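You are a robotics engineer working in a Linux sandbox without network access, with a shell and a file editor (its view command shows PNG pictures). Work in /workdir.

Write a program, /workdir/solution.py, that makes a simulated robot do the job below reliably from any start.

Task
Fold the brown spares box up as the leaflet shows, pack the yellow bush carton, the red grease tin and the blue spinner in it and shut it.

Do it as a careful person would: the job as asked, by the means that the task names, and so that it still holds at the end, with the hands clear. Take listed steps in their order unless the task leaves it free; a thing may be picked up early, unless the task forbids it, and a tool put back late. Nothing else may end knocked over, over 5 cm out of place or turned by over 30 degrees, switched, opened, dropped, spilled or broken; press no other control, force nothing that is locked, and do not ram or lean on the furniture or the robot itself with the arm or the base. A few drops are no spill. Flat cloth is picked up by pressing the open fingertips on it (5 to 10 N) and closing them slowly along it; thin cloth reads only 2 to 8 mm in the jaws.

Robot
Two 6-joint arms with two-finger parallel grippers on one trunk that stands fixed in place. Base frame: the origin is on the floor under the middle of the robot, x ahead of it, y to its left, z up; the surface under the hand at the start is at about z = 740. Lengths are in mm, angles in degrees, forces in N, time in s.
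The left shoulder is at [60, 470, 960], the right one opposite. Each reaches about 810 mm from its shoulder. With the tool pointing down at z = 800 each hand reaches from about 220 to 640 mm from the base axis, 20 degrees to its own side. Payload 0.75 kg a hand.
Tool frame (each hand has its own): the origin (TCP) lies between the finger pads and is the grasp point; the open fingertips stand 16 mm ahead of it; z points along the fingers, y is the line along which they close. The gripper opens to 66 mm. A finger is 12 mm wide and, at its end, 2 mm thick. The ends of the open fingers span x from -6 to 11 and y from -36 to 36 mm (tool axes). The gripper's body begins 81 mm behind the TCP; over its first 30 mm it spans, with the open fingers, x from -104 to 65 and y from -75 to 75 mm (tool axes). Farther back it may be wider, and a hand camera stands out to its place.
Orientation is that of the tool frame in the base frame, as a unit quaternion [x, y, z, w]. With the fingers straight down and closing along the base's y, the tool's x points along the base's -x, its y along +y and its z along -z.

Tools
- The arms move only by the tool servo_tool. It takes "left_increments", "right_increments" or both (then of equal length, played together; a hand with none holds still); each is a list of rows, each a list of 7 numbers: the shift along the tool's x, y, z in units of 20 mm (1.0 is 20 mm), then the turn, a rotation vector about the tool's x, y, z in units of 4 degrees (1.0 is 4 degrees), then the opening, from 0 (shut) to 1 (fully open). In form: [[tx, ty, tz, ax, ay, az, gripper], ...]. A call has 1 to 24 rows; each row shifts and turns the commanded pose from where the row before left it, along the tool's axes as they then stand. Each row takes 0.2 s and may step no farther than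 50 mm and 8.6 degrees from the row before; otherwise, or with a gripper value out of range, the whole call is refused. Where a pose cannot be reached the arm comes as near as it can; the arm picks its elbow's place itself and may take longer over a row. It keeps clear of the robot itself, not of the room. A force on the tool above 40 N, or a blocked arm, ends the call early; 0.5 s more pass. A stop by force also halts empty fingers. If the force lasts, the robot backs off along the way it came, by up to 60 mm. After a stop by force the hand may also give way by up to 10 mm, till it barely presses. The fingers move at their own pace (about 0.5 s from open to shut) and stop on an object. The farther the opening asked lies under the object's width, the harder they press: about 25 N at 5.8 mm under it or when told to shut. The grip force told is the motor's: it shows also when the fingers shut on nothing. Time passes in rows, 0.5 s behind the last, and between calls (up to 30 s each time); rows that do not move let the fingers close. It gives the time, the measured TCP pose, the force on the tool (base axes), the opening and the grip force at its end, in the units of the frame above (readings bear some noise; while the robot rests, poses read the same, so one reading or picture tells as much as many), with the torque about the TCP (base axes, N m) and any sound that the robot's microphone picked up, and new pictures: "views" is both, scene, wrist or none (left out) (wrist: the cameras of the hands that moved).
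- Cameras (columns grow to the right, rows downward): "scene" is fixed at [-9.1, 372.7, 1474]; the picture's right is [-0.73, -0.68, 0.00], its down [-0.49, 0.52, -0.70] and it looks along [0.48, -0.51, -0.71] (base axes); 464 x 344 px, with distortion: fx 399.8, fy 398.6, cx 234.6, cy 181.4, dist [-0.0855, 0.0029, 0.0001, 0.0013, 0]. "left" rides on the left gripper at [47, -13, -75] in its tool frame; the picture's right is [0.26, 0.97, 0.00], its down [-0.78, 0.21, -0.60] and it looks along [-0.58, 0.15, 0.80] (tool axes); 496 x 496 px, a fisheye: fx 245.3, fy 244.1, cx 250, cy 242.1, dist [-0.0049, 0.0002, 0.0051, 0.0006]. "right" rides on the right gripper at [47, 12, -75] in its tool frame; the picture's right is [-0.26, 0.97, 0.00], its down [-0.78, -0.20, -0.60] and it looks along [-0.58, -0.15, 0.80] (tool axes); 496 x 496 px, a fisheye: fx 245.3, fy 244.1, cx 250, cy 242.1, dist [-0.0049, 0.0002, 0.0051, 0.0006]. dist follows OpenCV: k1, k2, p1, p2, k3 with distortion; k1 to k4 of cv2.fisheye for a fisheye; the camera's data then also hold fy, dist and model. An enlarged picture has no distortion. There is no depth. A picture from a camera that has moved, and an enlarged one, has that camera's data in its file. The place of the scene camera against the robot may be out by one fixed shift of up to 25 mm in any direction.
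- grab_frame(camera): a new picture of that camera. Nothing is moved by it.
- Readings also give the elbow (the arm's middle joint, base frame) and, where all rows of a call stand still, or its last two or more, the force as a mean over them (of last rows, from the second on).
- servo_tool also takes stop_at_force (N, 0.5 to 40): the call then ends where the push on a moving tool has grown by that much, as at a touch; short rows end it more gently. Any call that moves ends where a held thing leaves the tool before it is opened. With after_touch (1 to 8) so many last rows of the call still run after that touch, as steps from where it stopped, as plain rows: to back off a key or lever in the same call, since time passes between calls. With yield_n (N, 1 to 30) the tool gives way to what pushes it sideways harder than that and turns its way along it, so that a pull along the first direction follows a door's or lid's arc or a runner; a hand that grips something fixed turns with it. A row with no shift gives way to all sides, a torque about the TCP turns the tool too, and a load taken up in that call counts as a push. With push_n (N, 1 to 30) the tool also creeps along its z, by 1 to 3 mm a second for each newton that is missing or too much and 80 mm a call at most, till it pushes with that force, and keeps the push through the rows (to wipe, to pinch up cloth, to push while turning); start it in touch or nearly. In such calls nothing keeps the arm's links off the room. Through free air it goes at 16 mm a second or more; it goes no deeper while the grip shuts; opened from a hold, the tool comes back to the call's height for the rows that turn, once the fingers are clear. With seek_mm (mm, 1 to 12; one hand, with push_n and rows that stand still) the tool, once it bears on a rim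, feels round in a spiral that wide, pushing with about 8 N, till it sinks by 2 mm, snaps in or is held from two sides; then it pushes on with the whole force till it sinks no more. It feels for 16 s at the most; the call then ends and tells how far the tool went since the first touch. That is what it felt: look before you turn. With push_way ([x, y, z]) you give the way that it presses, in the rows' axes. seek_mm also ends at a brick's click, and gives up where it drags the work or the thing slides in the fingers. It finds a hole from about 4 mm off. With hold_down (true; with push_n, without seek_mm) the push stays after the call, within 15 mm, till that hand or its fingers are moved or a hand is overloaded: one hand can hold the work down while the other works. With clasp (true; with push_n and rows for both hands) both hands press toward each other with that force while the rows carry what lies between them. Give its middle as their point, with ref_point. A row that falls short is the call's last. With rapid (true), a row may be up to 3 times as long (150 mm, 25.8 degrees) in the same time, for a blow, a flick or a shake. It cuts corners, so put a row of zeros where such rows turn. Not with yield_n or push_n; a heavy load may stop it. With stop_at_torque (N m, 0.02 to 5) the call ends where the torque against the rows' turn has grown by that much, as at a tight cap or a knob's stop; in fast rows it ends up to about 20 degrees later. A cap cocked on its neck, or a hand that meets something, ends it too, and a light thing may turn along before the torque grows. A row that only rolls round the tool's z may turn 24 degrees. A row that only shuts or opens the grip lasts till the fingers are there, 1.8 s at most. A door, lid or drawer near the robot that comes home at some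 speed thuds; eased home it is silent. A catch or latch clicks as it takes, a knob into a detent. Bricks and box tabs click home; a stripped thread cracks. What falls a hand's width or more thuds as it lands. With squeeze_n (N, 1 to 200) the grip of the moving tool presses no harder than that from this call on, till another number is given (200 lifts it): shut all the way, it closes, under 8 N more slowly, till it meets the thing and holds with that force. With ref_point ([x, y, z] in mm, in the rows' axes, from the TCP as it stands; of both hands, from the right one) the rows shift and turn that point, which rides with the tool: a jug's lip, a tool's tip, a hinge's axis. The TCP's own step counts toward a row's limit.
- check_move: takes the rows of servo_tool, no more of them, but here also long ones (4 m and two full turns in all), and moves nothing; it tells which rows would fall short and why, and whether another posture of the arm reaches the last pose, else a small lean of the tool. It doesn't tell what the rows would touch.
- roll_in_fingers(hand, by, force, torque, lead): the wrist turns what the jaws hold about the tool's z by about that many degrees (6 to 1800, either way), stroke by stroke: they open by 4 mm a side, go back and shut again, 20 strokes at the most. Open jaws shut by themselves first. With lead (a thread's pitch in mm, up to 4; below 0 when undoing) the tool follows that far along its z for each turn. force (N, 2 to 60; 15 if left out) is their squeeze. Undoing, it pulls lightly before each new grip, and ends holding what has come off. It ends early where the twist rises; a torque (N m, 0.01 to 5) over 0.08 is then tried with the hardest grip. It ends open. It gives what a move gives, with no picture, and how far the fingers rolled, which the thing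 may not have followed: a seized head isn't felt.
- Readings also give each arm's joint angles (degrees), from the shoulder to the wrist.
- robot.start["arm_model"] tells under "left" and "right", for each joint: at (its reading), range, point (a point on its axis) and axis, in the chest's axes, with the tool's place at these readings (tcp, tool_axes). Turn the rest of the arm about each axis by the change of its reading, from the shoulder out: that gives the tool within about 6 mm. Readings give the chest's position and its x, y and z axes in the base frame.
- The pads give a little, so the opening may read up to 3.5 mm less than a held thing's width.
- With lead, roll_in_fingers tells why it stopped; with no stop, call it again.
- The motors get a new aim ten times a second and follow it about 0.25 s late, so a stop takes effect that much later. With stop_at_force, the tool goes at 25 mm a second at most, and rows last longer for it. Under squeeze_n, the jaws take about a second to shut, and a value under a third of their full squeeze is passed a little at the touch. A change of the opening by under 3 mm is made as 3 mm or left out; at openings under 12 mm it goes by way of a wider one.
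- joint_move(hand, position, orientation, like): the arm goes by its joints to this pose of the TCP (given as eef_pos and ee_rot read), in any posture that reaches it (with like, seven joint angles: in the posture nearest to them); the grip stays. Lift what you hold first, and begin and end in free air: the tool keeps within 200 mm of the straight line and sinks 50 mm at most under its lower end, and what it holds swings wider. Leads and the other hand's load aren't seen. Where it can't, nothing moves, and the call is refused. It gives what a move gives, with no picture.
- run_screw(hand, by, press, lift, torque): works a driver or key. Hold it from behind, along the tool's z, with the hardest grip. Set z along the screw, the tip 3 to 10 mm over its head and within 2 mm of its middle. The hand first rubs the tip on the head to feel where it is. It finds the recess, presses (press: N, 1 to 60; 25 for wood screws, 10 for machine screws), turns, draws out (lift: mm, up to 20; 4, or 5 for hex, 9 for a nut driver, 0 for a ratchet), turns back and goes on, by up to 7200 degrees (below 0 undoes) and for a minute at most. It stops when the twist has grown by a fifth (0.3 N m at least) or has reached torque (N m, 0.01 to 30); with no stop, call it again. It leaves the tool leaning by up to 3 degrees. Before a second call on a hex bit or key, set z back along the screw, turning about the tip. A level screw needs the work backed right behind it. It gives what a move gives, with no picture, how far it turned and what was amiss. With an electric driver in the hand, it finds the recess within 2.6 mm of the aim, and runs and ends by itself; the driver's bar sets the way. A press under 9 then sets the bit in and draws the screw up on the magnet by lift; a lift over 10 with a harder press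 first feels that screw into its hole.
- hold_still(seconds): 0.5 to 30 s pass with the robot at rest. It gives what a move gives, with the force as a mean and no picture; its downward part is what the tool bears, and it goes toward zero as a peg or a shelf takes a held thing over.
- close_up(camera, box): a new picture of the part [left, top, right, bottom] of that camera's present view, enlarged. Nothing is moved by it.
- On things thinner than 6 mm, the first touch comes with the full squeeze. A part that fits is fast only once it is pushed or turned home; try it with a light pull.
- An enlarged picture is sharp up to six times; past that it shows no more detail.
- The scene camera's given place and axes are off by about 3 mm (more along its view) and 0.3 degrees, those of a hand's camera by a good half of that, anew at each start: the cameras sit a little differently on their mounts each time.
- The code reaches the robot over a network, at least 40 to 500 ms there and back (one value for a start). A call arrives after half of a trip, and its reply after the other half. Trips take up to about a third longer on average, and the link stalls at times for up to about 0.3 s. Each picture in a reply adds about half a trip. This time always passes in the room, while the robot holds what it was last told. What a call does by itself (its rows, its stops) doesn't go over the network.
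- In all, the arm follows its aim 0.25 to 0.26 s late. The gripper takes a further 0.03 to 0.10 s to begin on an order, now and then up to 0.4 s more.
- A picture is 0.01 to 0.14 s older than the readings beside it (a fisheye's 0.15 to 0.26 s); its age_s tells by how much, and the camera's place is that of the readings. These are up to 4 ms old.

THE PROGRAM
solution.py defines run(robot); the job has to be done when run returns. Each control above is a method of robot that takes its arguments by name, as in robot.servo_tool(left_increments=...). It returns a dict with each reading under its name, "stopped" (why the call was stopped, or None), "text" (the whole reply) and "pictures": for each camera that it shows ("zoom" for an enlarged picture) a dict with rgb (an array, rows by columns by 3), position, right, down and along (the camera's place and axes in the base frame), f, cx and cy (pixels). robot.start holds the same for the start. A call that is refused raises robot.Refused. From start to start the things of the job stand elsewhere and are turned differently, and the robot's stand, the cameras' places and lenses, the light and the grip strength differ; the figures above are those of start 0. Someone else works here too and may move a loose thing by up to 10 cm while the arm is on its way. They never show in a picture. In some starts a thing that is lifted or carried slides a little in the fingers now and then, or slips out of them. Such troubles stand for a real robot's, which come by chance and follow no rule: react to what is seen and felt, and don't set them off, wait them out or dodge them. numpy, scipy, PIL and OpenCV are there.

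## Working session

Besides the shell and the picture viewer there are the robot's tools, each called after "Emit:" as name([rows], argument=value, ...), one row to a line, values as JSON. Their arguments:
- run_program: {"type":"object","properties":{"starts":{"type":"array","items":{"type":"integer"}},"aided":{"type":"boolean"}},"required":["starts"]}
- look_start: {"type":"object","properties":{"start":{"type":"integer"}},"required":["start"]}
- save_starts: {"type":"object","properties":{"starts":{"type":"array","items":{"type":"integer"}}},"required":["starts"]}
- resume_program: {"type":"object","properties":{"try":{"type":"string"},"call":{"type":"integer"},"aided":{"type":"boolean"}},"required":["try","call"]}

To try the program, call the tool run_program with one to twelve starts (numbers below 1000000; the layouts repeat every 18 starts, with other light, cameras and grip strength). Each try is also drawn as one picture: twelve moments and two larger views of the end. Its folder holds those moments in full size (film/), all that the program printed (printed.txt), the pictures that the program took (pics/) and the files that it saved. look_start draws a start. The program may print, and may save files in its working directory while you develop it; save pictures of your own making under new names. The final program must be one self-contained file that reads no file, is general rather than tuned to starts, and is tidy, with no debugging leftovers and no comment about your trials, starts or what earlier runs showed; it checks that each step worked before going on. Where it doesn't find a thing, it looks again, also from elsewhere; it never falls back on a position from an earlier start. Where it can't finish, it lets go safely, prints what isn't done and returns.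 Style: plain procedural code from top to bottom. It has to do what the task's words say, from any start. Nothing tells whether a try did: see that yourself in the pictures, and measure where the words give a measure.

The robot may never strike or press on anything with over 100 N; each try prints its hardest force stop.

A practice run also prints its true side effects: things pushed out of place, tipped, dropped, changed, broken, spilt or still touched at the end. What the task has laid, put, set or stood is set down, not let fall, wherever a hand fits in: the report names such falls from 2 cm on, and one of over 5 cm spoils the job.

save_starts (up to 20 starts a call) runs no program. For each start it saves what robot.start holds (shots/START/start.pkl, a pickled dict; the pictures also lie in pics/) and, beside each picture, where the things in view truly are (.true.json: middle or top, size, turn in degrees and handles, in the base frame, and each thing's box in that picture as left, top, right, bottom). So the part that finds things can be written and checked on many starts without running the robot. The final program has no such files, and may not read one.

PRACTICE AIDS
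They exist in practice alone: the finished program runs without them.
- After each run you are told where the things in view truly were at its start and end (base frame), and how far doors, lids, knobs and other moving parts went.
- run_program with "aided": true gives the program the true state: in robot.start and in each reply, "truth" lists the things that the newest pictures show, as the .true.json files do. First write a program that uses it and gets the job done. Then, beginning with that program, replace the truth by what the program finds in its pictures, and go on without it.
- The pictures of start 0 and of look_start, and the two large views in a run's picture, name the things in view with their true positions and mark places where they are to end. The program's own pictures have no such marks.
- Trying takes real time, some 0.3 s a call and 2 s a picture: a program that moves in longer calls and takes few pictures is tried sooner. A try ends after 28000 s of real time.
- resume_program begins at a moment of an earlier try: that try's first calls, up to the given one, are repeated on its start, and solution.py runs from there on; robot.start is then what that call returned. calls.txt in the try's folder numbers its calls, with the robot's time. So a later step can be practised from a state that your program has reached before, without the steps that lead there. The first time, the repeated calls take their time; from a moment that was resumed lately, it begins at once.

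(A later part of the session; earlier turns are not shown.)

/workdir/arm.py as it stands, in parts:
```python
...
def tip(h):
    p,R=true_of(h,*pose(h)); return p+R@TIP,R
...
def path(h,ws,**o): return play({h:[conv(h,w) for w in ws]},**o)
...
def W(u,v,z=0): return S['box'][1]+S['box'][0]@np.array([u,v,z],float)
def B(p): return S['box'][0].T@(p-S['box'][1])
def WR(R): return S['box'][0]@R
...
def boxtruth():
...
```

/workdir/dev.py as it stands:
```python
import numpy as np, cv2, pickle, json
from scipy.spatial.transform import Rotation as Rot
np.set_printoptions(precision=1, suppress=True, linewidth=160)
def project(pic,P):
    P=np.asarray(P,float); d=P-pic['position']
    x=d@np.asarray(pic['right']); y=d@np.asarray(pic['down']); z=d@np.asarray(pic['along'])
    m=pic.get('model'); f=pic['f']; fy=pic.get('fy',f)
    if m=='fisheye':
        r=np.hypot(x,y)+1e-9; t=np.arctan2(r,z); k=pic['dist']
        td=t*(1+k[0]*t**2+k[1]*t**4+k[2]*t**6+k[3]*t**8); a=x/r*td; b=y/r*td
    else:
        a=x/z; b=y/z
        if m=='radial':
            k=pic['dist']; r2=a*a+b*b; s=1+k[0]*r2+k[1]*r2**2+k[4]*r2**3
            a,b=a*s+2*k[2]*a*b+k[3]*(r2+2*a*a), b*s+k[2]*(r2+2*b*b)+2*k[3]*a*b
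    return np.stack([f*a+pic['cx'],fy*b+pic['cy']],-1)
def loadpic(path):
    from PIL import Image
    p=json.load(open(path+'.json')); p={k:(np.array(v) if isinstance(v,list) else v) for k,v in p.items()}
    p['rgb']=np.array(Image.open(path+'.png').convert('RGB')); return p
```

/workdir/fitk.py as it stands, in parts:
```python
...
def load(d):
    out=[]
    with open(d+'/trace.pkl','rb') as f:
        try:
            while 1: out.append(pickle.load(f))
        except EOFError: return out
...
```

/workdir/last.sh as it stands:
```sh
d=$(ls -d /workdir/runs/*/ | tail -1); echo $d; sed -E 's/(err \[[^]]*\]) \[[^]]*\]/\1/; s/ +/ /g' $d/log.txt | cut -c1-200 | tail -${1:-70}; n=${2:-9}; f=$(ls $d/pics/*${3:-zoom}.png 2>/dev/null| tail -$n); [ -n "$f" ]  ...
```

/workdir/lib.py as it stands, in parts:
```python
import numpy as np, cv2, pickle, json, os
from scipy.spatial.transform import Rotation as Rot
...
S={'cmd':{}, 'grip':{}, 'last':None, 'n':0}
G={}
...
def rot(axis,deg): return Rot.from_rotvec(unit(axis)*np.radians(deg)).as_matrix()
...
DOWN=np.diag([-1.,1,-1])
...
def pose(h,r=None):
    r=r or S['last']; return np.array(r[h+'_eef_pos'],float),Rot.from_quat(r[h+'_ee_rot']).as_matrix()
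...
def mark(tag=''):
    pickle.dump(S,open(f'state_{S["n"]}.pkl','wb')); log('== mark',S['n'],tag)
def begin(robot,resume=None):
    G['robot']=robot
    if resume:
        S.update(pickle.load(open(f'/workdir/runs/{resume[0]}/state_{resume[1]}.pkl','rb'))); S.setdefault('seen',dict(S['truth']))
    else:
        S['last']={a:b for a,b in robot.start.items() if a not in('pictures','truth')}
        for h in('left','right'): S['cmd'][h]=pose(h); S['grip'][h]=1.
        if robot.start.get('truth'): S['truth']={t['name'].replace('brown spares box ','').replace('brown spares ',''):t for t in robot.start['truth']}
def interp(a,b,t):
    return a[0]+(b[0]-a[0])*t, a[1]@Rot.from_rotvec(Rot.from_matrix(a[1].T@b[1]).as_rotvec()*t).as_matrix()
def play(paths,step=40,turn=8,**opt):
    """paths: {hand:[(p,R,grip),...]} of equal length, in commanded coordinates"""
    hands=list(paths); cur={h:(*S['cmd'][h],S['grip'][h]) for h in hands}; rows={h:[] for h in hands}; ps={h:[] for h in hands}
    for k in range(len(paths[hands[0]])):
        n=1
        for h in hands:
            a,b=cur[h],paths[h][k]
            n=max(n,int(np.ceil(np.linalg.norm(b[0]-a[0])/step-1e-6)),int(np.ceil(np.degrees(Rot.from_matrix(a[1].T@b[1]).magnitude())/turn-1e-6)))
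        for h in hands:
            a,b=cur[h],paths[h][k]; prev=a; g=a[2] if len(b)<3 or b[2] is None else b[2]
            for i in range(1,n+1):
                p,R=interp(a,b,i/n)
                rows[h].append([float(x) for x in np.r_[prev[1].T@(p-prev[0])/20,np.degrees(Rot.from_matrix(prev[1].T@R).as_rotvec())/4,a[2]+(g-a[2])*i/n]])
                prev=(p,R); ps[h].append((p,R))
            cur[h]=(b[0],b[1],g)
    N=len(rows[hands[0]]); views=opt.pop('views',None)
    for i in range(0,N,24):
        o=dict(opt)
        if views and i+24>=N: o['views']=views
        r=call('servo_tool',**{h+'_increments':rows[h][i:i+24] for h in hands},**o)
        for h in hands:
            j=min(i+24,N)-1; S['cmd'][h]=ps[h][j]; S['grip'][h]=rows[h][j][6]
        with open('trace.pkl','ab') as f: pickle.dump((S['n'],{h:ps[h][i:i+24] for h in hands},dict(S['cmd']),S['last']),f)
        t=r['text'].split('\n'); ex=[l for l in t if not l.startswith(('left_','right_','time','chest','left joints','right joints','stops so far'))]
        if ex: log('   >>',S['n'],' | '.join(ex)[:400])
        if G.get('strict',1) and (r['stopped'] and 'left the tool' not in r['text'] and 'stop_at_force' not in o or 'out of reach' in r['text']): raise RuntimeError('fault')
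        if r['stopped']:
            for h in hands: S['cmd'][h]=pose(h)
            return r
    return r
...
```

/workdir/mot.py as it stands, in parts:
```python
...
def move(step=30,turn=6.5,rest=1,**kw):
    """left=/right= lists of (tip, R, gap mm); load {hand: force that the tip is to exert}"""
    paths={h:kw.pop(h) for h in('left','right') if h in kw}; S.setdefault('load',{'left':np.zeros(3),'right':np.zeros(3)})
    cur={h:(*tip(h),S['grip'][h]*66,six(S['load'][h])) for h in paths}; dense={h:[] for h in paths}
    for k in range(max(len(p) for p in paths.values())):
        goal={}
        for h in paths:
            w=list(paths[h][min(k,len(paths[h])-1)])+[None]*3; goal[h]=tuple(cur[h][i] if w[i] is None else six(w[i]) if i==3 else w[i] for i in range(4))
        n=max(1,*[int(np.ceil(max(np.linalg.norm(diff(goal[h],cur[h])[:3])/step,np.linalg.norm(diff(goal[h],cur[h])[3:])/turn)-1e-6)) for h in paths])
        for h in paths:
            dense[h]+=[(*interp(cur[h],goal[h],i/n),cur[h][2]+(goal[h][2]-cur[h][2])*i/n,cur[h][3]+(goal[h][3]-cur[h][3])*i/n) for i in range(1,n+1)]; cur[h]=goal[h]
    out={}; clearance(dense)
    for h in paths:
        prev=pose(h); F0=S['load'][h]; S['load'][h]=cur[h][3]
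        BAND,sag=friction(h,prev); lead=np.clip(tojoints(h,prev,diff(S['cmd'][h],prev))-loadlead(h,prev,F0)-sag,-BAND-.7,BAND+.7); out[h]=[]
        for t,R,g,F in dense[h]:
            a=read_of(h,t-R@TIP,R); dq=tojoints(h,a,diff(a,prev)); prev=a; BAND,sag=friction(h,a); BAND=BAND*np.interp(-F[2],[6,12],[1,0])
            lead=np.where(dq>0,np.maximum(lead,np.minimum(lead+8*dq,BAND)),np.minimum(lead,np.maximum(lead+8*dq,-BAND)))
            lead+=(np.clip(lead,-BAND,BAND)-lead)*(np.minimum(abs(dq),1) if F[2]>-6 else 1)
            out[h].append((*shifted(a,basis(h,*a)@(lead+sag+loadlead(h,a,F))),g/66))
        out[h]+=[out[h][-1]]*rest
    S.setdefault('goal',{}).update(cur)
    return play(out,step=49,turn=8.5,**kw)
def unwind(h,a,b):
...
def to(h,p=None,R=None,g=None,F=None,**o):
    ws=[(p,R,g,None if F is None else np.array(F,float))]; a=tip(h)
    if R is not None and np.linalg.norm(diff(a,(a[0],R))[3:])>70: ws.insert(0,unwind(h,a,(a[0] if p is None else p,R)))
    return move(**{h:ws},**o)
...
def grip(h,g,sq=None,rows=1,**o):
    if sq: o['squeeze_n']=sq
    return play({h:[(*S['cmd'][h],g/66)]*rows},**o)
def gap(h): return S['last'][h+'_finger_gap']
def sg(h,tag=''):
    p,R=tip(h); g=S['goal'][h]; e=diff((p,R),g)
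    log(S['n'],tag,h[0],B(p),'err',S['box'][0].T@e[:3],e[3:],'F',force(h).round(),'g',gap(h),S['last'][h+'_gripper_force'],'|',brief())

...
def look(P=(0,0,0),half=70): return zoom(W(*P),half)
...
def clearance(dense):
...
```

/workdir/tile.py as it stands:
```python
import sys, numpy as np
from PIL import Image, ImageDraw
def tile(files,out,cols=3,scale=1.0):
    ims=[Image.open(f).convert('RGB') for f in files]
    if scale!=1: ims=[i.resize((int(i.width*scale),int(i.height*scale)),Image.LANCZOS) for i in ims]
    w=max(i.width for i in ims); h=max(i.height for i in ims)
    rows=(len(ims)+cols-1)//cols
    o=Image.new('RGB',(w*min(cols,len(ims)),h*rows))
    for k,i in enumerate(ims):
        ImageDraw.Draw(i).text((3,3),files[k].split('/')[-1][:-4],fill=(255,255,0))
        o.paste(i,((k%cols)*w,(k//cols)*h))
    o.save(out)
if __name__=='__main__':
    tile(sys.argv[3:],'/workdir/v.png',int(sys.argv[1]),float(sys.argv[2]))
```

Emit:
resume_program(try="068_start11", call=216, aided=true)

```text
start 11: the program ran to its end; ended at 597 s after 44 calls; force stops 0; side effects: spares box is still touched; spares box front is still touched; spares box inner is still touched; picture: runs/069_start11/film.png
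truly, at the start (base frame, mm): brown spares box middle [402.0, -103.0, 749.0], turned -180.0 degrees; yellow bush carton middle [435.0, 186.0, 758.0], turned -17.0 degrees; brown spares box inside top [402.0, -105.0, 751.0], turned -180.0 degrees; red grease tin middle [329.0, 254.0, 755.0], turned -84.0 degrees; blue spinner middle [360.0, 171.0, 758.0], turned -111.0 degrees; brown spares box right side middle [295.0, -103.0, 749.0], turned to -0.0 degrees (shut 90.0, open 0.0); black work board middle [402.0, -150.0, 744.0], turned -90.0 degrees; brown spares box right front ear middle [295.0, 9.0, 749.0], turned to -0.0 degrees (shut 90.0, open 0.0); brown spares box front wall middle [402.0, 9.0, 749.0], turned to -0.0 degrees (shut 90.0, open 0.0); brown spares box right back ear middle [295.0, -215.0, 749.0], turned to 0.0 degrees (shut 90.0, open 0.0); brown spares box back wall middle [402.0, -216.0, 749.0], turned to -0.0 degrees (shut 90.0, open 0.0); brown spares box wall top middle [402.0, 38.0, 749.0], turned to 0.0 degrees (shut 90.0, open 0.0); brown spares box left side middle [509.0, -103.0, 749.0], turned to -0.0 degrees (shut 90.0, open 0.0); brown spares box inner wall middle [402.0, 66.0, 749.0], turned to 0.0 degrees (shut 90.0, open 0.0); brown spares box left front ear middle [509.0, 9.0, 749.0], turned to -0.0 degrees (shut 90.0, open 0.0); purple plug middle [493.0, 341.0, 746.0], turned 90.0 degrees
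truly, at the end (base frame, mm): brown spares box middle [391.0, 0.0, 749.0], turned 179.0 degrees; yellow bush carton middle [296.0, 444.0, 750.0], turned -90.0 degrees; brown spares box inside top [391.0, -2.0, 751.0], turned 179.0 degrees; red grease tin middle [297.0, 372.0, 750.0], turned -80.0 degrees; blue spinner middle [298.0, 288.0, 750.0], turned -109.0 degrees; brown spares box inner wall middle [393.0, 67.0, 778.0], turned to 51.8 degrees (shut 90.0, open 0.0); brown spares box wall top middle [393.0, 84.0, 800.0], turned to 97.2 degrees (shut 90.0, open 0.0); brown spares box front wall middle [393.0, 87.0, 775.0], turned to 88.8 degrees (shut 90.0, open 0.0); brown spares box left front ear middle [445.0, 82.0, 775.0], turned to 89.6 degrees (shut 90.0, open 0.0); brown spares box right front ear middle [341.0, 85.0, 775.0], turned to 89.6 degrees (shut 90.0, open 0.0); brown spares box back wall middle [388.0, -112.0, 749.0], turned to 0.0 degrees (shut 90.0, open 0.0); brown spares box left side middle [472.0, -2.0, 775.0], turned to 90.2 degrees (shut 90.0, open 0.0); brown spares box right side middle [309.0, 2.0, 775.0], turned to 90.2 degrees (shut 90.0, open 0.0); brown spares box left back ear middle [475.0, -113.0, 775.0], turned to -12.6 degrees (shut 90.0, open 0.0); black work board middle [402.0, -150.0, 744.0], turned -90.0 degrees; brown spares box right back ear middle [301.0, -109.0, 775.0], turned to -10.8 degrees (shut 90.0, open 0.0)
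truly, parts that move: brown spares box right side turns from 90 (shut) to 0 (open) degrees: -0 at the start, -0 to 145 on the way, 90.2 at the end; brown spares box right front ear turns from 90 (shut) to 0 (open) degrees: -0 at the start, -24.6 to 143.3 on the way, 89.6 at the end; brown spares box front wall turns from 90 (shut) to 0 (open) degrees: -0 at the start, -0 to 90.7 on the way, 88.8 at the end; brown spares box right back ear turns from 90 (shut) to 0 (open) degrees: 0 at the start, -24.6 to 0 on the way, -10.8 at the end; brown spares box back wall turns from 90 (shut) to 0 (open) degrees: -0 at the start, -0.5 to 1.1 on the way, 0 at the end; brown spares box wall top turns from 90 (shut) to 0 (open) degrees: 0 at the start, 0 to 97.5 on the way, 97.2 at the end; brown spares box left side turns from 90 (shut) to 0 (open) degrees: -0 at the start, -0 to 146.6 on the way, 90.2 at the end; brown spares box inner wall turns from 90 (shut) to 0 (open) degrees: 0 at the start, 0 to 51.8 on the way, 51.8 at the end
```

```bash
cd /workdir && ./last.sh 60
```

```text
/workdir/runs/069_start11/
box[-0. -0. 0.] y-1 t0 eFB=-13 eFF=84 sF=88 eNB=-11 eNF=86 sN=87
226 grasp r [-84.7 -20.3 27.3] err [-1.5 -0.3 -0.7] F [-4. -6. 3.] g 1.9 25.8 | box[-0. -0. 1.] y-1 t0 eFF=84 sF=88 eNB=-11 eNF=86 sN=87
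227 lifted r [-83.9 -20.8 47.4] err [-0.7 -0.8 -0.5] F [ 7. 12. -5.] g 1.9 26.5 | box[ 2. 2. 19.] y-1 t4 eFF=84 sF=88 eNB=-11 eNF=86 sN=83
230 under l [ -1.6 153.6 25.4] err [-1.6 -1.2 0.2] F [-7. 3. 5.] g 60.0 0.0 | box[ 2. 2. 19.] y-1 t4 eFB=-13 eFF=84 sF=88 eNB=-11 eNF=86 sN=83
231 set down r [-84. -19.7 28.9] err [-0.9 0.3 0.9] F [-5. -9. 2.] g 1.9 25.6 | box[1. 1. 2.] y-1 t0 fw=7 in=3 eFB=-13 eFF=84 sF=88 eNB=-11 eNF=86 sN=87 top=3
238 hold r [ -0.3 -29.9 2.2] err [ 0.2 0.1 -0.5] F [ 4. 2. 24.] g 0.0 20.4 | box[ 0. -0. 0.] y-1 t0 fw=7 in=3 eFB=-13 eFF=84 sF=88 eNB=-11 eNF=86 sN=86 top=3
== mark 239 under
240 raise l [ -3.6 138.2 75.3] err [-3.6 -1.7 1.5] F [ 1. 0. -10.] g 60.2 0.2 | box[ 0. -0. 0.] y-1 t0 fw=32 in=6 eFB=-13 eFF=84 sF=88 eNB=-11 eNF=86 sN=86 top=8
241 raise l [-1.9 88.7 95.1] err [-1.9 -2. -0.9] F [-10. 9. 0.] g 60.2 0.9 | box[ 0. -0. 0.] y-1 t0 fw=66 in=6 eFB=-13 eFF=86 sF=86 eNB=-11 eNF=86 sN=86 top=7
242 raise l [-1.8 55.8 94.5] err [-1.8 -2. -0.1] F [-9. 14. -1.] g 60.2 1.0 | box[ 0. -0. 0.] y-1 t0 fw=87 in=6 eFB=-13 eFF=89 sF=86 eNB=-11 eNF=89 sN=86 top=6
245 off l [ -4.5 163.1 102.9] err [-2.1 0.5 -1.5] F [ 8. -5. -5.] g 60.0 0.2 | box[ 0. -0. 0.] y-1 t0 fw=48 in=1 eFB=-13 eFF=84 sF=86 eNB=-11 eNF=86 sN=86 top=1
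== mark 245 raised
248 behind l [ -1.1 183.5 50.3] err [-1.1 -0.6 -0.4] F [ 2. -2. -4.] g 60.0 0.2 | box[ 0. -0. 0.] y-1 t0 fw=48 in=1 eFB=-13 eFF=84 sF=86 eNB=-11 eNF=86 sN=86 top=1
249 up l [ -3.2 110.8 86.5] err [-3.2 -2.5 0.7] F [-8. 8. 1.] g 59.7 0.1 | box[ 0. -0. 0.] y-1 t0 fw=90 in=4 eFB=-13 eFF=90 sF=85 eNB=-11 eNF=90 sN=85 top=5
250 over l [-3.1 96.6 82.6] err [-3.1 -2. -0.3] F [-9. 10. 3.] g 59.5 0.1 | box[ 0. -0. 0.] y-1 t0 fw=91 in=13 eFB=-13 eFF=91 sF=85 eNB=-11 eNF=91 sN=85 top=15
251 over l [-2.7 89.1 79.8] err [-2.7 -3. -1.2] F [-10. 11. 3.] g 59.5 0.0 | box[ 0. -0. 0.] y-1 t0 fw=91 in=13 eFB=-13 eFF=91 sF=85 eNB=-11 eNF=91 sN=85 top=26
252 over l [-2.7 82.8 75.4] err [-2.7 -2.9 -1.2] F [-9. 10. 4.] g 59.7 0.1 | box[ 0. -0. 0.] y-1 t0 fw=91 in=13 eFB=-13 eFF=92 sF=85 eNB=-11 eNF=92 sN=85 top=37
253 over l [-2.7 77.8 70.5] err [-2.7 -3.1 0.8] F [-9. 9. 4.] g 60.0 0.1 | box[ 0. -0. 0.] y-1 t0 fw=91 in=13 eFB=-13 eFF=93 sF=85 eNB=-11 eNF=93 sN=85 top=48
254 over l [-3.2 74.5 62.4] err [-3.2 -3.8 0.7] F [-8. 8. 4.] g 60.2 0.8 | box[ 0. -0. 0.] y-1 t0 fw=90 in=13 eFB=-13 eFF=94 sF=86 eNB=-11 eNF=94 sN=86 top=64
255 over l [-2.8 76.1 53. ] err [-2.8 -2.3 -0.9] F [-9. 9. 5.] g 60.1 0.6 | box[ 0. -0. 0.] y-1 t0 fw=86 in=13 eFB=-13 eFF=91 sF=88 eNB=-11 eNF=91 sN=88 top=83
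256 over l [-2.9 77.7 46.2] err [-2.9 -2.3 -0.1] F [ 2. -4. 7.] g 60.5 1.3 | box[ 0. -0. 0.] y-1 t0 fw=85 in=17 eFB=-13 eFF=89 sF=89 eNB=-11 eNF=89 sN=89 top=89
== mark 256 over
257 down l [-3.7 72.6 37.1] err [-3.7 0.3 0.4] F [-0. -1. 9.] g 34.0 0.3 | box[ 0. -0. 0.] y-1 t0 fw=88 in=24 eFB=-13 eFF=90 sF=90 eNB=-11 eNF=90 sN=90 top=98
258 down l [-1.9 75.2 25.4] err [-1.9 0.9 -0.6] F [-4. 3. 8.] g 28.4 1.1 | box[ 0. -0. 0.] y-1 t0 fw=88 in=48 eFB=-13 eFF=90 sF=90 eNB=-11 eNF=90 sN=90 top=98
 >> 259 stopped in row 2 (left hand): the held thing left the tool; the commanded pose is now the measured one
259 down l [-1.2 74.9 23. ] err [-1.2 -0.9 1.4] F [ 6. -6. 2.] g 26.6 3.3 | box[ 0. -0. 0.] y-1 t0 fw=89 in=52 eFB=-13 eFF=90 sF=90 eNB=-11 eNF=90 sN=90 top=97
== mark 260 down
```

```bash
cd /workdir && cat > solution.py <<'E'
import sys; sys.path.insert(0,'/workdir')
from front2 import *
@guarded
def run(robot):
    begin(robot,('069_start11',260)); G['strict']=0; h='left'; R=WR(DOWN)
    to(h,W(0,77.5,20),R,0,0*Z,rest=4,squeeze_n=20); sg(h,'pinch'); mark()
    for l in(4,8,12,16):
        g=gap(h); Q=WR(rot(X,-l)@DOWN); to(h,W(*(np.array([0,88,20.5])-rot(X,-l)@Y*g/2)),Q,0,2*Z,rest=3); sg(h,f'lean{l}')
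    look((0,60,30),40); mark()
E
```

```text
(no output)
```

Emit:
resume_program(try="069_start11", call=260, aided=true)

```text
start 11: the program ran to its end; ended at 606 s after 6 calls; force stops 0; side effects: spares box is still touched; spares box front is still touched; spares box inner is still touched; picture: runs/070_start11/film.png
truly, at the start (base frame, mm): brown spares box middle [402.0, -103.0, 749.0], turned -180.0 degrees; yellow bush carton middle [435.0, 186.0, 758.0], turned -17.0 degrees; brown spares box inside top [402.0, -105.0, 751.0], turned -180.0 degrees; red grease tin middle [329.0, 254.0, 755.0], turned -84.0 degrees; blue spinner middle [360.0, 171.0, 758.0], turned -111.0 degrees; brown spares box right side middle [295.0, -103.0, 749.0], turned to -0.0 degrees (shut 90.0, open 0.0); black work board middle [402.0, -150.0, 744.0], turned -90.0 degrees; brown spares box right front ear middle [295.0, 9.0, 749.0], turned to -0.0 degrees (shut 90.0, open 0.0); brown spares box front wall middle [402.0, 9.0, 749.0], turned to -0.0 degrees (shut 90.0, open 0.0); brown spares box right back ear middle [295.0, -215.0, 749.0], turned to 0.0 degrees (shut 90.0, open 0.0); brown spares box back wall middle [402.0, -216.0, 749.0], turned to -0.0 degrees (shut 90.0, open 0.0); brown spares box wall top middle [402.0, 38.0, 749.0], turned to 0.0 degrees (shut 90.0, open 0.0); brown spares box left side middle [509.0, -103.0, 749.0], turned to -0.0 degrees (shut 90.0, open 0.0); brown spares box inner wall middle [402.0, 66.0, 749.0], turned to 0.0 degrees (shut 90.0, open 0.0); brown spares box left front ear middle [509.0, 9.0, 749.0], turned to -0.0 degrees (shut 90.0, open 0.0); purple plug middle [493.0, 341.0, 746.0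], turned 90.0 degrees
truly, at the end (base frame, mm): brown spares box middle [393.0, -2.0, 752.0], turned 178.0 degrees; yellow bush carton middle [296.0, 444.0, 750.0], turned -90.0 degrees; brown spares box inside top [392.0, -3.0, 753.0], turned 178.0 degrees; red grease tin middle [297.0, 372.0, 750.0], turned -80.0 degrees; blue spinner middle [298.0, 288.0, 750.0], turned -109.0 degrees; brown spares box wall top middle [396.0, 81.0, 806.0], turned to 82.3 degrees (shut 90.0, open 0.0); brown spares box front wall middle [396.0, 85.0, 780.0], turned to 88.7 degrees (shut 90.0, open 0.0); brown spares box inner wall middle [395.0, 72.0, 782.0], turned to 83.8 degrees (shut 90.0, open 0.0); brown spares box left front ear middle [448.0, 79.0, 780.0], turned to 89.5 degrees (shut 90.0, open 0.0); brown spares box right front ear middle [344.0, 83.0, 780.0], turned to 89.5 degrees (shut 90.0, open 0.0); brown spares box back wall middle [388.0, -114.0, 750.0], turned to 1.4 degrees (shut 90.0, open 0.0); brown spares box left side middle [474.0, -6.0, 778.0], turned to 90.1 degrees (shut 90.0, open 0.0); brown spares box right side middle [311.0, 1.0, 777.0], turned to 90.1 degrees (shut 90.0, open 0.0); brown spares box left back ear middle [476.0, -117.0, 775.0], turned to -12.6 degrees (shut 90.0, open 0.0); black work board middle [402.0, -150.0, 744.0], turned -90.0 degrees; brown spares box right back ear middle [301.0, -110.0, 774.0], turned to -10.8 degrees (shut 90.0, open 0.0)
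truly, parts that move: brown spares box right side turns from 90 (shut) to 0 (open) degrees: -0 at the start, -0 to 90.2 on the way, 90.1 at the end; brown spares box right front ear turns from 90 (shut) to 0 (open) degrees: -0 at the start, -0 to 93.8 on the way, 89.5 at the end; brown spares box front wall turns from 90 (shut) to 0 (open) degrees: -0 at the start, -0 to 90.7 on the way, 88.7 at the end; brown spares box right back ear turns from 90 (shut) to 0 (open) degrees: 0 at the start, -10.8 to 0 on the way, -10.8 at the end; brown spares box back wall turns from 90 (shut) to 0 (open) degrees: -0 at the start, -0.5 to 1.7 on the way, 1.4 at the end; brown spares box wall top turns from 90 (shut) to 0 (open) degrees: 0 at the start, 0 to 97.5 on the way, 82.3 at the end; brown spares box left side turns from 90 (shut) to 0 (open) degrees: -0 at the start, -0 to 90.2 on the way, 90.1 at the end; brown spares box inner wall turns from 90 (shut) to 0 (open) degrees: 0 at the start, 0 to 83.8 on the way, 83.8 at the end
```

```bash
cd /workdir && ./last.sh 60
```

```text
/workdir/runs/070_start11/
261 pinch l [-0.2 76.3 22.9] err [-0.2 -1.2 2.9] F [ 6. -7. 4.] g 19.4 17.4 | box[ 0. -2. 0.] y-2 t0 fw=89 in=64 eFB=-13 eFF=90 sF=90 eNB=-11 eNF=90 sN=90 top=96
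== mark 261 
262 lean4 l [ 0.5 76.6 27.6] err [ 0.5 -1.7 6.4] F [ 12. -13. -9.] g 18.5 14.8 | box[ 1. -2. 3.] y-2 t1 bk=1 fw=89 in=64 eFB=-13 eFF=90 sF=90 eNB=-11 eNF=90 sN=90 top=96
263 lean8 l [ 0.8 77. 28.9] err [ 0.8 -1.8 7.1] F [ 11. -12. -9.] g 17.9 19.0 | box[ 1. -2. 3.] y-2 t2 bk=2 fw=89 in=66 eFB=-13 eFF=90 sF=90 eNB=-11 eNF=90 sN=90 top=94
264 lean12 l [ 1.4 77.7 29.7] err [ 1.4 -1.5 7.3] F [ 11. -11. -9.] g 16.2 15.0 | box[ 1. -2. 3.] y-2 t2 bk=2 fw=89 in=79 eFB=-13 eFF=90 sF=90 eNB=-11 eNF=90 sN=90 top=86
265 lean16 l [ 1.3 78.2 29.4] err [ 1.3 -2. 6.7] F [ 12. -11. -10.] g 15.8 25.7 | box[ 2. -2. 3.] y-2 t1 bk=1 fw=89 in=83 eFB=-13 eFF=90 sF=90 eNB=-11 eNF=90 sN=90 top=83
== mark 266 
```

```bash
cd /workdir && cat > solution.py <<'E'
import sys; sys.path.insert(0,'/workdir')
from front2 import *
@guarded
def run(robot):
    begin(robot,('069_start11',260)); G['strict']=0; h='left'; R=WR(DOWN)
    for k in range(2): to(h,W(0,74,10),R,29,-2*Z,rest=2,step=4); sg(h,'deep')
    mark()
    to(h,W(0,77,10),R,0,-3*Z,rest=4,squeeze_n=200); sg(h,'pinch')
    for l in(3,6,9,12):
        g=gap(h); Q=WR(rot(X,-l)@DOWN); to(h,W(*(np.array([0,88,9])-rot(X,-l)@Y*g/2)),Q,0,-7*Z,rest=3); sg(h,f'lean{l}')
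        if gap(h)<11: break
    look((0,60,30),40); mark()
E
```

```text
(no output)
```

Emit:
resume_program(try="069_start11", call=260, aided=true)

```text
start 11: the program ran to its end; ended at 611 s after 8 calls; force stops 0; side effects: spares box is still touched; spares box front is still touched; spares box inner is still touched; picture: runs/071_start11/film.png
truly, at the start (base frame, mm): brown spares box middle [402.0, -103.0, 749.0], turned -180.0 degrees; yellow bush carton middle [435.0, 186.0, 758.0], turned -17.0 degrees; brown spares box inside top [402.0, -105.0, 751.0], turned -180.0 degrees; red grease tin middle [329.0, 254.0, 755.0], turned -84.0 degrees; blue spinner middle [360.0, 171.0, 758.0], turned -111.0 degrees; brown spares box right side middle [295.0, -103.0, 749.0], turned to -0.0 degrees (shut 90.0, open 0.0); black work board middle [402.0, -150.0, 744.0], turned -90.0 degrees; brown spares box right front ear middle [295.0, 9.0, 749.0], turned to -0.0 degrees (shut 90.0, open 0.0); brown spares box front wall middle [402.0, 9.0, 749.0], turned to -0.0 degrees (shut 90.0, open 0.0); brown spares box right back ear middle [295.0, -215.0, 749.0], turned to 0.0 degrees (shut 90.0, open 0.0); brown spares box back wall middle [402.0, -216.0, 749.0], turned to -0.0 degrees (shut 90.0, open 0.0); brown spares box wall top middle [402.0, 38.0, 749.0], turned to 0.0 degrees (shut 90.0, open 0.0); brown spares box left side middle [509.0, -103.0, 749.0], turned to -0.0 degrees (shut 90.0, open 0.0); brown spares box inner wall middle [402.0, 66.0, 749.0], turned to 0.0 degrees (shut 90.0, open 0.0); brown spares box left front ear middle [509.0, 9.0, 749.0], turned to -0.0 degrees (shut 90.0, open 0.0); purple plug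 middle [493.0, 341.0, 746.0], turned 90.0 degrees
truly, at the end (base frame, mm): brown spares box middle [393.0, -2.0, 751.0], turned 179.0 degrees; yellow bush carton middle [296.0, 444.0, 750.0], turned -90.0 degrees; brown spares box inside top [393.0, -4.0, 753.0], turned 179.0 degrees; red grease tin middle [297.0, 372.0, 750.0], turned -80.0 degrees; blue spinner middle [298.0, 288.0, 750.0], turned -109.0 degrees; brown spares box inner wall middle [395.0, 78.0, 778.0], turned to 107.5 degrees (shut 90.0, open 0.0); brown spares box front wall middle [395.0, 85.0, 775.0], turned to 89.7 degrees (shut 90.0, open 0.0); brown spares box wall top middle [395.0, 83.0, 802.0], turned to 69.8 degrees (shut 90.0, open 0.0); brown spares box right front ear middle [343.0, 83.0, 775.0], turned to 89.6 degrees (shut 90.0, open 0.0); brown spares box back wall middle [390.0, -114.0, 753.0], turned to -1.6 degrees (shut 90.0, open 0.0); brown spares box left side middle [474.0, -3.0, 777.0], turned to 90.1 degrees (shut 90.0, open 0.0); brown spares box right side middle [311.0, 1.0, 777.0], turned to 89.9 degrees (shut 90.0, open 0.0); brown spares box left back ear middle [478.0, -115.0, 780.0], turned to -12.6 degrees (shut 90.0, open 0.0); black work board middle [402.0, -150.0, 744.0], turned -90.0 degrees; brown spares box right back ear middle [303.0, -110.0, 780.0], turned to -10.8 degrees (shut 90.0, open 0.0); brown spares box lid middle [387.0, -221.0, 752.0], turned to -0.6 degrees (shut 90.0, open 0.0)
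truly, parts that move: brown spares box right side turns from 90 (shut) to 0 (open) degrees: -0 at the start, -0 to 90.2 on the way, 89.9 at the end; brown spares box right front ear turns from 90 (shut) to 0 (open) degrees: -0 at the start, -0 to 89.6 on the way, 89.6 at the end; brown spares box front wall turns from 90 (shut) to 0 (open) degrees: -0 at the start, -0 to 89.7 on the way, 89.7 at the end; brown spares box right back ear turns from 90 (shut) to 0 (open) degrees: 0 at the start, -10.8 to 0 on the way, -10.8 at the end; brown spares box back wall turns from 90 (shut) to 0 (open) degrees: -0 at the start, -1.6 to -0 on the way, -1.6 at the end; brown spares box wall top turns from 90 (shut) to 0 (open) degrees: 0 at the start, 0 to 97.3 on the way, 69.8 at the end; brown spares box left side turns from 90 (shut) to 0 (open) degrees: -0 at the start, -0 to 90.2 on the way, 90.1 at the end; brown spares box inner wall turns from 90 (shut) to 0 (open) degrees: 0 at the start, 0 to 107.6 on the way, 107.5 at the end
```

```bash
cd /workdir && ./last.sh 60
```

```text
/workdir/runs/071_start11/
261 deep l [ 4.1 71.4 21.2] err [ 4.1 -2.6 11.2] F [-9. 11. 7.] g 28.6 2.6 | box[ 2. -3. 0.] y-2 t0 fw=89 in=50 eFB=-13 sF=90 eNB=-11 eNF=90 sN=90 top=97
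262 deep l [ 4.4 71.8 18.2] err [ 4.4 -2.2 8.2] F [ 2. -2. 7.] g 28.2 1.9 | box[ 2. -3. 0.] y-2 t0 fw=89 in=53 eFB=-13 sF=90 eNB=-11 eNF=90 sN=90 top=97
== mark 262 
263 pinch l [ 4.6 74.3 17.8] err [ 4.6 -2.7 7.8] F [ 9. -8. 7.] g 20.8 24.3 | box[ 3. -3. 0.] y-2 t0 fw=89 in=65 eFB=-13 sF=90 eNB=-11 eNF=90 sN=90 top=95
264 lean3 l [ 3.6 76.4 18.3] err [ 3.6 -1.2 8.8] F [ 7. -8. -1.] g 17.1 24.4 | box[ 2. -3. 1.] y-2 t0 fw=89 in=83 eFB=-13 sF=90 eNB=-11 eNF=90 sN=90 top=83
265 lean6 l [ 3.2 78.1 18.4] err [ 3.2 -1.4 8.5] F [ 11. -11. -1.] g 14.1 16.5 | box[ 2. -3. 0.] y-2 t0 fw=89 in=96 eFB=-13 sF=90 eNB=-11 eNF=90 sN=90 top=75
266 lean9 l [ 2.9 78.9 18.5] err [ 2.9 -2.1 8.4] F [ 11. -11. -1.] g 12.4 26.1 | box[ 2. -3. 1.] y-2 t0 fw=89 in=103 eFB=-13 sF=90 eNB=-11 eNF=90 sN=90 top=71
267 lean12 l [ 2.6 80.5 18.3] err [ 2.6 -1.5 8. ] F [ 11. -11. 2.] g 11.6 26.5 | box[ 2. -2. 2.] y-1 t1 bk=-2 fw=90 in=108 eFB=-13 sF=90 eNB=-11 eNF=90 sN=90 top=70
== mark 268 
```

```bash
cd /workdir && cat > solution.py <<'E'
import sys; sys.path.insert(0,'/workdir')
from front2 import *
@guarded
def run(robot):
    begin(robot,('071_start11',268)); G['strict']=0; h='left'; R=WR(DOWN); boxtruth()
    for l in(8,4,0,-4,-8):
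        g=gap(h); Q=WR(rot(X,-l)@DOWN); to(h,W(*(np.array([0,88,16])-rot(X,-l)@Y*g/2)),Q,0,-4*Z,rest=3); sg(h,f'lean{l}')
    look((0,60,30),40); to(h,W(0,83,17),R); grip(h,30,rows=3); sg(h,'open'); to(h,W(0,83,110),F=0*Z); sg(h,'off'); look((0,60,30),40); mark()
E
```

```text
(no output)
```

Emit:
resume_program(try="071_start11", call=268, aided=true)

```text
start 11: the program ran to its end; ended at 627 s after 10 calls; force stops 0; side effects: none; picture: runs/072_start11/film.png
truly, at the start (base frame, mm): brown spares box middle [402.0, -103.0, 749.0], turned -180.0 degrees; yellow bush carton middle [435.0, 186.0, 758.0], turned -17.0 degrees; brown spares box inside top [402.0, -105.0, 751.0], turned -180.0 degrees; red grease tin middle [329.0, 254.0, 755.0], turned -84.0 degrees; blue spinner middle [360.0, 171.0, 758.0], turned -111.0 degrees; brown spares box right side middle [295.0, -103.0, 749.0], turned to -0.0 degrees (shut 90.0, open 0.0); black work board middle [402.0, -150.0, 744.0], turned -90.0 degrees; brown spares box right front ear middle [295.0, 9.0, 749.0], turned to -0.0 degrees (shut 90.0, open 0.0); brown spares box front wall middle [402.0, 9.0, 749.0], turned to -0.0 degrees (shut 90.0, open 0.0); brown spares box right back ear middle [295.0, -215.0, 749.0], turned to 0.0 degrees (shut 90.0, open 0.0); brown spares box back wall middle [402.0, -216.0, 749.0], turned to -0.0 degrees (shut 90.0, open 0.0); brown spares box wall top middle [402.0, 38.0, 749.0], turned to 0.0 degrees (shut 90.0, open 0.0); brown spares box left side middle [509.0, -103.0, 749.0], turned to -0.0 degrees (shut 90.0, open 0.0); brown spares box inner wall middle [402.0, 66.0, 749.0], turned to 0.0 degrees (shut 90.0, open 0.0); brown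 spares box left front ear middle [509.0, 9.0, 749.0], turned to -0.0 degrees (shut 90.0, open 0.0); purple plug middle [493.0, 341.0, 746.0], turned 90.0 degrees
truly, at the end (base frame, mm): brown spares box middle [393.0, 4.0, 750.0], turned 178.0 degrees; yellow bush carton middle [296.0, 444.0, 750.0], turned -90.0 degrees; brown spares box inside top [393.0, 2.0, 751.0], turned 178.0 degrees; red grease tin middle [297.0, 372.0, 750.0], turned -80.0 degrees; blue spinner middle [298.0, 288.0, 750.0], turned -109.0 degrees; brown spares box back wall middle [390.0, -108.0, 750.0], turned to -0.1 degrees (shut 90.0, open 0.0); brown spares box inner wall middle [396.0, 95.0, 801.0], turned to 62.3 degrees (shut 90.0, open 0.0); brown spares box left side middle [476.0, 2.0, 775.0], turned to 87.6 degrees (shut 90.0, open 0.0); brown spares box right side middle [310.0, 6.0, 775.0], turned to 87.0 degrees (shut 90.0, open 0.0); brown spares box wall top middle [396.0, 121.0, 793.0], turned to 54.1 degrees (shut 90.0, open 0.0); brown spares box left back ear middle [479.0, -109.0, 775.0], turned to -12.6 degrees (shut 90.0, open 0.0); black work board middle [402.0, -150.0, 744.0], turned -90.0 degrees; brown spares box right back ear middle [302.0, -105.0, 775.0], turned to -10.8 degrees (shut 90.0, open 0.0); brown spares box front wall middle [396.0, 106.0, 770.0], turned to 52.2 degrees (shut 90.0, open 0.0); brown spares box left front ear middle [449.0, 88.0, 776.0], turned to 85.5 degrees (shut 90.0, open 0.0); brown spares box right front ear middle [342.0, 91.0, 777.0], turned to 85.7 degrees (shut 90.0, open 0.0)
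truly, parts that move: brown spares box right side turns from 90 (shut) to 0 (open) degrees: -0 at the start, -0 to 90.2 on the way, 87 at the end; brown spares box right front ear turns from 90 (shut) to 0 (open) degrees: -0 at the start, -0 to 90 on the way, 85.7 at the end; brown spares box front wall turns from 90 (shut) to 0 (open) degrees: -0 at the start, -0 to 90.5 on the way, 52.2 at the end; brown spares box right back ear turns from 90 (shut) to 0 (open) degrees: 0 at the start, -10.8 to 0 on the way, -10.8 at the end; brown spares box back wall turns from 90 (shut) to 0 (open) degrees: -0 at the start, -1.6 to 1.2 on the way, -0.1 at the end; brown spares box wall top turns from 90 (shut) to 0 (open) degrees: 0 at the start, 0 to 97.3 on the way, 54.1 at the end; brown spares box left side turns from 90 (shut) to 0 (open) degrees: -0 at the start, -0 to 90.2 on the way, 87.6 at the end; brown spares box inner wall turns from 90 (shut) to 0 (open) degrees: 0 at the start, 0 to 109.6 on the way, 62.3 at the end
```

```bash
cd /workdir && ./last.sh 60
```

```text
/workdir/runs/072_start11/
269 lean8 l [ 0.5 83. 20.5] err [0.5 0.8 3.7] F [-9. 9. 1.] g 10.4 25.9 | box[0. 0. 3.] y-2 t1 fw=90 in=108 eFB=-13 sF=90 eNB=-11 eNF=90 sN=90 top=70
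270 lean4 l [ 1. 82.4 21.1] err [ 1. -0.5 4.7] F [-9. 9. 2.] g 9.7 25.7 | box[0. 0. 3.] y-2 t0 fw=90 in=108 eFB=-13 sF=90 eNB=-11 eNF=90 sN=90 top=70
271 lean0 l [ 1.5 81.9 22.3] err [ 1.5 -1.3 6.3] F [-9. 10. 3.] g 9.3 25.9 | box[ 1. -1. 2.] y-2 t1 bk=1 fw=90 in=108 eFB=-13 sF=90 eNB=-11 eNF=90 sN=90 top=70
272 lean-4 l [ 2.3 82.1 22.5] err [ 2.3 -1.3 6.8] F [-9. 11. 3.] g 8.4 26.4 | box[ 1. -1. 2.] y-2 t1 bk=1 fw=90 in=107 eFB=-13 sF=90 eNB=-11 eNF=90 sN=90 top=73
273 lean-8 l [ 3.4 81.9 21.9] err [ 3.4 -1.9 6.5] F [-9. 12. 4.] g 9.1 26.1 | box[ 2. -2. 2.] y-2 t1 bk=1 fw=90 in=102 eFB=-13 sF=90 eNB=-11 eNF=90 sN=90 top=79
276 open l [ 1.1 81.4 20.4] err [ 1.1 -1.6 3.4] F [ 6. -6. 0.] g 30.4 0.9 | box[0. 0. 1.] y-1 t0 fw=88 in=90 eFB=-13 sF=90 eNB=-11 eNF=90 sN=90 top=69
277 off l [ 2.8 81.7 121.6] err [ 2.8 -1.3 11.6] F [ 3. -2. -6.] g 30.2 0.0 | box[0. 6. 1.] y-2 t0 fw=52 in=62 eFB=-13 sF=88 eNB=-11 eNF=86 sN=87 top=54
== mark 278 
```

```bash
cd /workdir && python3 - <<'E'
import pickle,numpy as np
f=open('runs/069_start11/trace.pkl','rb')
while True:
    try: n,ps,cmd,last=pickle.load(f)
    except EOFError: break
    if n>=256: print(n,last['right_ft_force'],last['right_eef_pos'],cmd['right'][0].round(1))
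print(last['text'])
E
```

```text
256 [1.4, 1.5, 23.8] [397.4, -40.5, 765.6] [387.6 -54.1 739.9]
257 [1.0, 0.4, 24.0] [397.4, -40.6, 765.6] [387.6 -54.1 739.9]
258 [0.7, 0.6, 24.1] [397.4, -40.5, 765.6] [387.6 -54.1 739.9]
259 [1.8, -0.1, 0.9] [397.6, -40.3, 766.2] [387.6 -54.1 739.9]
time: 595.8
left_eef_pos: [396.7, 83.0, 789.3]
left_ee_rot: [0.011, 1.0, 0.006, -0.022]
left_ft_force: [5.8, -6.0, 2.3]
left_torque: [-0.01, 0.11, 0.03]
left_finger_gap: 26.6
left_gripper_force: 3.3
left_joint angles: [48.4, 45.3, 0.0, 72.4, 1.5, 64.6, 46.5]
left_elbow: [229.1, 279.1, 1129.2]
right_eef_pos: [397.6, -40.3, 766.2]
right_ee_rot: [0.015, 0.944, 0.329, 0.015]
right_ft_force: [1.8, -0.1, 0.9]
right_torque: [-0.12, -0.08, 0.05]
right_finger_gap: 0.0
right_gripper_force: 20.1
right_joint angles: [42.8, 42.2, 0.0, 94.9, 64.4, 28.4, -10.0]
right_elbow: [239.9, -303.1, 1142.0]
left joints allow a turn about the tool's z of: [220.0, -120.0]
chest position: [-0.0, 0.1, 960.1]
chest axes: [[1.0, 0.0, 0.0002], [0.0, 1.0, 0.0], [-0.0002, 0.0, 1.0]]
stopped in row 2 (left hand): the held thing left the tool; the commanded pose is now the measured one
```

```bash
cd /workdir && python3 - <<'E'
s=open('lib.py').read()
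s=s.replace("ps={h:[] for h in hands}\n","ps={h:[] for h in hands}; src=[]\n")
s=s.replace("        for h in hands:\n            a,b=cur[h],paths[h][k]; prev=a;","        src+=[k]*n\n        for h in hands:\n            a,b=cur[h],paths[h][k]; prev=a;")
s=s.replace("            for h in hands: S['cmd'][h]=pose(h)\n            return r","""            for h in('left','right'): S['cmd'][h]=pose(h)
            m=re.search(r'stopped in row (\\d+)',r['text']); j=min(i+int(m[1])-1,N-1) if m else min(i+24,N)-1; r['at']=src[j]
            for h in hands: S['grip'][h]=rows[h][j][6]
            for h in('left','right'):
                if h not in hands and np.any(S.get('load',{}).get(h,0)) and not G.get('busy'): G['busy']=1; G['restore'](h); G['busy']=0
            return r""")
s=s.replace("import numpy as np, cv2, pickle, json, os","import numpy as np, cv2, pickle, json, os, re")
open('lib.py','w').write(s)
s=open('mot.py').read()
s=s.replace("""    out={}; clearance(dense)
    for h in paths:
        prev=pose(h); F0=S['load'][h]; S['load'][h]=cur[h][3]""","""    clearance(dense); S.setdefault('goal',{}).update(cur)
    for k in range(6):
        r=follow(dense,rest,kw)
        if not r['stopped'] or 'left the tool' not in r['text']: return r
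        dense={h:d[min(r['at'],len(d)-1):] for h,d in dense.items()}
    return r
G['restore']=lambda h:move(**{h:[(None,)]})
def follow(dense,rest,kw):
    out={}
    for h in dense:
        prev=pose(h); F0=S['load'][h]; S['load'][h]=dense[h][-1][3]""")
s=s.replace("""    S.setdefault('goal',{}).update(cur)
    return play(out,step=49,turn=8.5,**kw)""","""    return play(out,step=49,turn=8.5,**kw)""")
open('mot.py','w').write(s)
E
cat >> front2.py <<'E'
def seat(h='left'):
    R=WR(DOWN)
    def lean(l,z,F,**o):
        g=gap(h); to(h,W(*(np.array([0,88,z])-rot(X,-l)@Y*g/2)),WR(rot(X,-l)@DOWN),0,F*Z,rest=3,**o); sg(h,f'lean{l}')
    to(h,W(0,76,14),R,0,-5*Z,rest=4,squeeze_n=200); sg(h,'pinch'); z=B(tip(h)[0])[2]
    for l in(3,6,9,12,15):
        lean(l,z,-5)
        if gap(h)<12: break
    lean(6,z,-5); lean(0,z,-5); mark('pinched')
    to(h,W(0,83.1,z),R,0,-5*Z,squeeze_n=9,rest=3); sg(h,'light')
    for F in(12,20,28): to(h,W(0,83.1,B(tip(h)[0])[2]-2),R,0,-F*Z,rest=2); sg(h,f'slide{F}')
    look((0,60,30),40); to(h,F=0*Z); grip(h,16,rows=3); sg(h,'open'); grip(h,30,sq=200,rows=3); sg(h,'open'); to(h,W(0,83,110),F=0*Z); sg(h,'off'); look((0,60,30),40); mark()
E
cat > solution.py <<'E'
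import sys; sys.path.insert(0,'/workdir')
from front2 import *
@guarded
def run(robot):
    begin(robot,('069_start11',260)); G['strict']=0; h='left'; S['cmd']['right']=pose('right'); to('right'); sg('right'); seat()
E
```

```text
(no output)
```

Emit:
resume_program(try="069_start11", call=260, aided=true)

```text
start 11: the program ran to its end; ended at 626 s after 17 calls; force stops 0; side effects: spares box is still touched; picture: runs/073_start11/film.png
truly, at the start (base frame, mm): brown spares box middle [402.0, -103.0, 749.0], turned -180.0 degrees; yellow bush carton middle [435.0, 186.0, 758.0], turned -17.0 degrees; brown spares box inside top [402.0, -105.0, 751.0], turned -180.0 degrees; red grease tin middle [329.0, 254.0, 755.0], turned -84.0 degrees; blue spinner middle [360.0, 171.0, 758.0], turned -111.0 degrees; brown spares box right side middle [295.0, -103.0, 749.0], turned to -0.0 degrees (shut 90.0, open 0.0); black work board middle [402.0, -150.0, 744.0], turned -90.0 degrees; brown spares box right front ear middle [295.0, 9.0, 749.0], turned to -0.0 degrees (shut 90.0, open 0.0); brown spares box front wall middle [402.0, 9.0, 749.0], turned to -0.0 degrees (shut 90.0, open 0.0); brown spares box right back ear middle [295.0, -215.0, 749.0], turned to 0.0 degrees (shut 90.0, open 0.0); brown spares box back wall middle [402.0, -216.0, 749.0], turned to -0.0 degrees (shut 90.0, open 0.0); brown spares box wall top middle [402.0, 38.0, 749.0], turned to 0.0 degrees (shut 90.0, open 0.0); brown spares box left side middle [509.0, -103.0, 749.0], turned to -0.0 degrees (shut 90.0, open 0.0); brown spares box inner wall middle [402.0, 66.0, 749.0], turned to 0.0 degrees (shut 90.0, open 0.0); brown spares box left front ear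 middle [509.0, 9.0, 749.0], turned to -0.0 degrees (shut 90.0, open 0.0); purple plug middle [493.0, 341.0, 746.0], turned 90.0 degrees
truly, at the end (base frame, mm): brown spares box middle [390.0, -1.0, 749.0], turned 179.0 degrees; yellow bush carton middle [296.0, 444.0, 750.0], turned -90.0 degrees; brown spares box inside top [390.0, -3.0, 751.0], turned 179.0 degrees; red grease tin middle [297.0, 372.0, 750.0], turned -80.0 degrees; blue spinner middle [298.0, 288.0, 750.0], turned -109.0 degrees; brown spares box back wall middle [387.0, -114.0, 749.0], turned to 0.0 degrees (shut 90.0, open 0.0); brown spares box wall top middle [391.0, 82.0, 801.0], turned to 79.8 degrees (shut 90.0, open 0.0); brown spares box left side middle [472.0, -3.0, 775.0], turned to 88.8 degrees (shut 90.0, open 0.0); brown spares box right side middle [308.0, 0.0, 775.0], turned to 88.8 degrees (shut 90.0, open 0.0); brown spares box left back ear middle [475.0, -114.0, 775.0], turned to -12.6 degrees (shut 90.0, open 0.0); brown spares box inner wall middle [391.0, 78.0, 776.0], turned to 99.2 degrees (shut 90.0, open 0.0); black work board middle [402.0, -150.0, 744.0], turned -90.0 degrees; brown spares box front wall middle [391.0, 85.0, 775.0], turned to 89.5 degrees (shut 90.0, open 0.0); brown spares box right back ear middle [300.0, -111.0, 775.0], turned to -10.8 degrees (shut 90.0, open 0.0); brown spares box right front ear middle [339.0, 83.0, 776.0], turned to 89.6 degrees (shut 90.0, open 0.0); brown spares box lid middle [385.0, -221.0, 749.0], turned to -0.0 degrees (shut 90.0, open 0.0)
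truly, parts that move: brown spares box right side turns from 90 (shut) to 0 (open) degrees: -0 at the start, -0 to 90.2 on the way, 88.8 at the end; brown spares box right front ear turns from 90 (shut) to 0 (open) degrees: -0 at the start, -0 to 89.8 on the way, 89.6 at the end; brown spares box front wall turns from 90 (shut) to 0 (open) degrees: -0 at the start, -0 to 90.3 on the way, 89.5 at the end; brown spares box right back ear turns from 90 (shut) to 0 (open) degrees: 0 at the start, -10.8 to 0 on the way, -10.8 at the end; brown spares box back wall turns from 90 (shut) to 0 (open) degrees: -0 at the start, -0 to 0.3 on the way, 0 at the end; brown spares box wall top turns from 90 (shut) to 0 (open) degrees: 0 at the start, 0 to 97.2 on the way, 79.8 at the end; brown spares box left side turns from 90 (shut) to 0 (open) degrees: -0 at the start, -0 to 90.2 on the way, 88.8 at the end; brown spares box inner wall turns from 90 (shut) to 0 (open) degrees: 0 at the start, 0 to 106.8 on the way, 99.2 at the end
```

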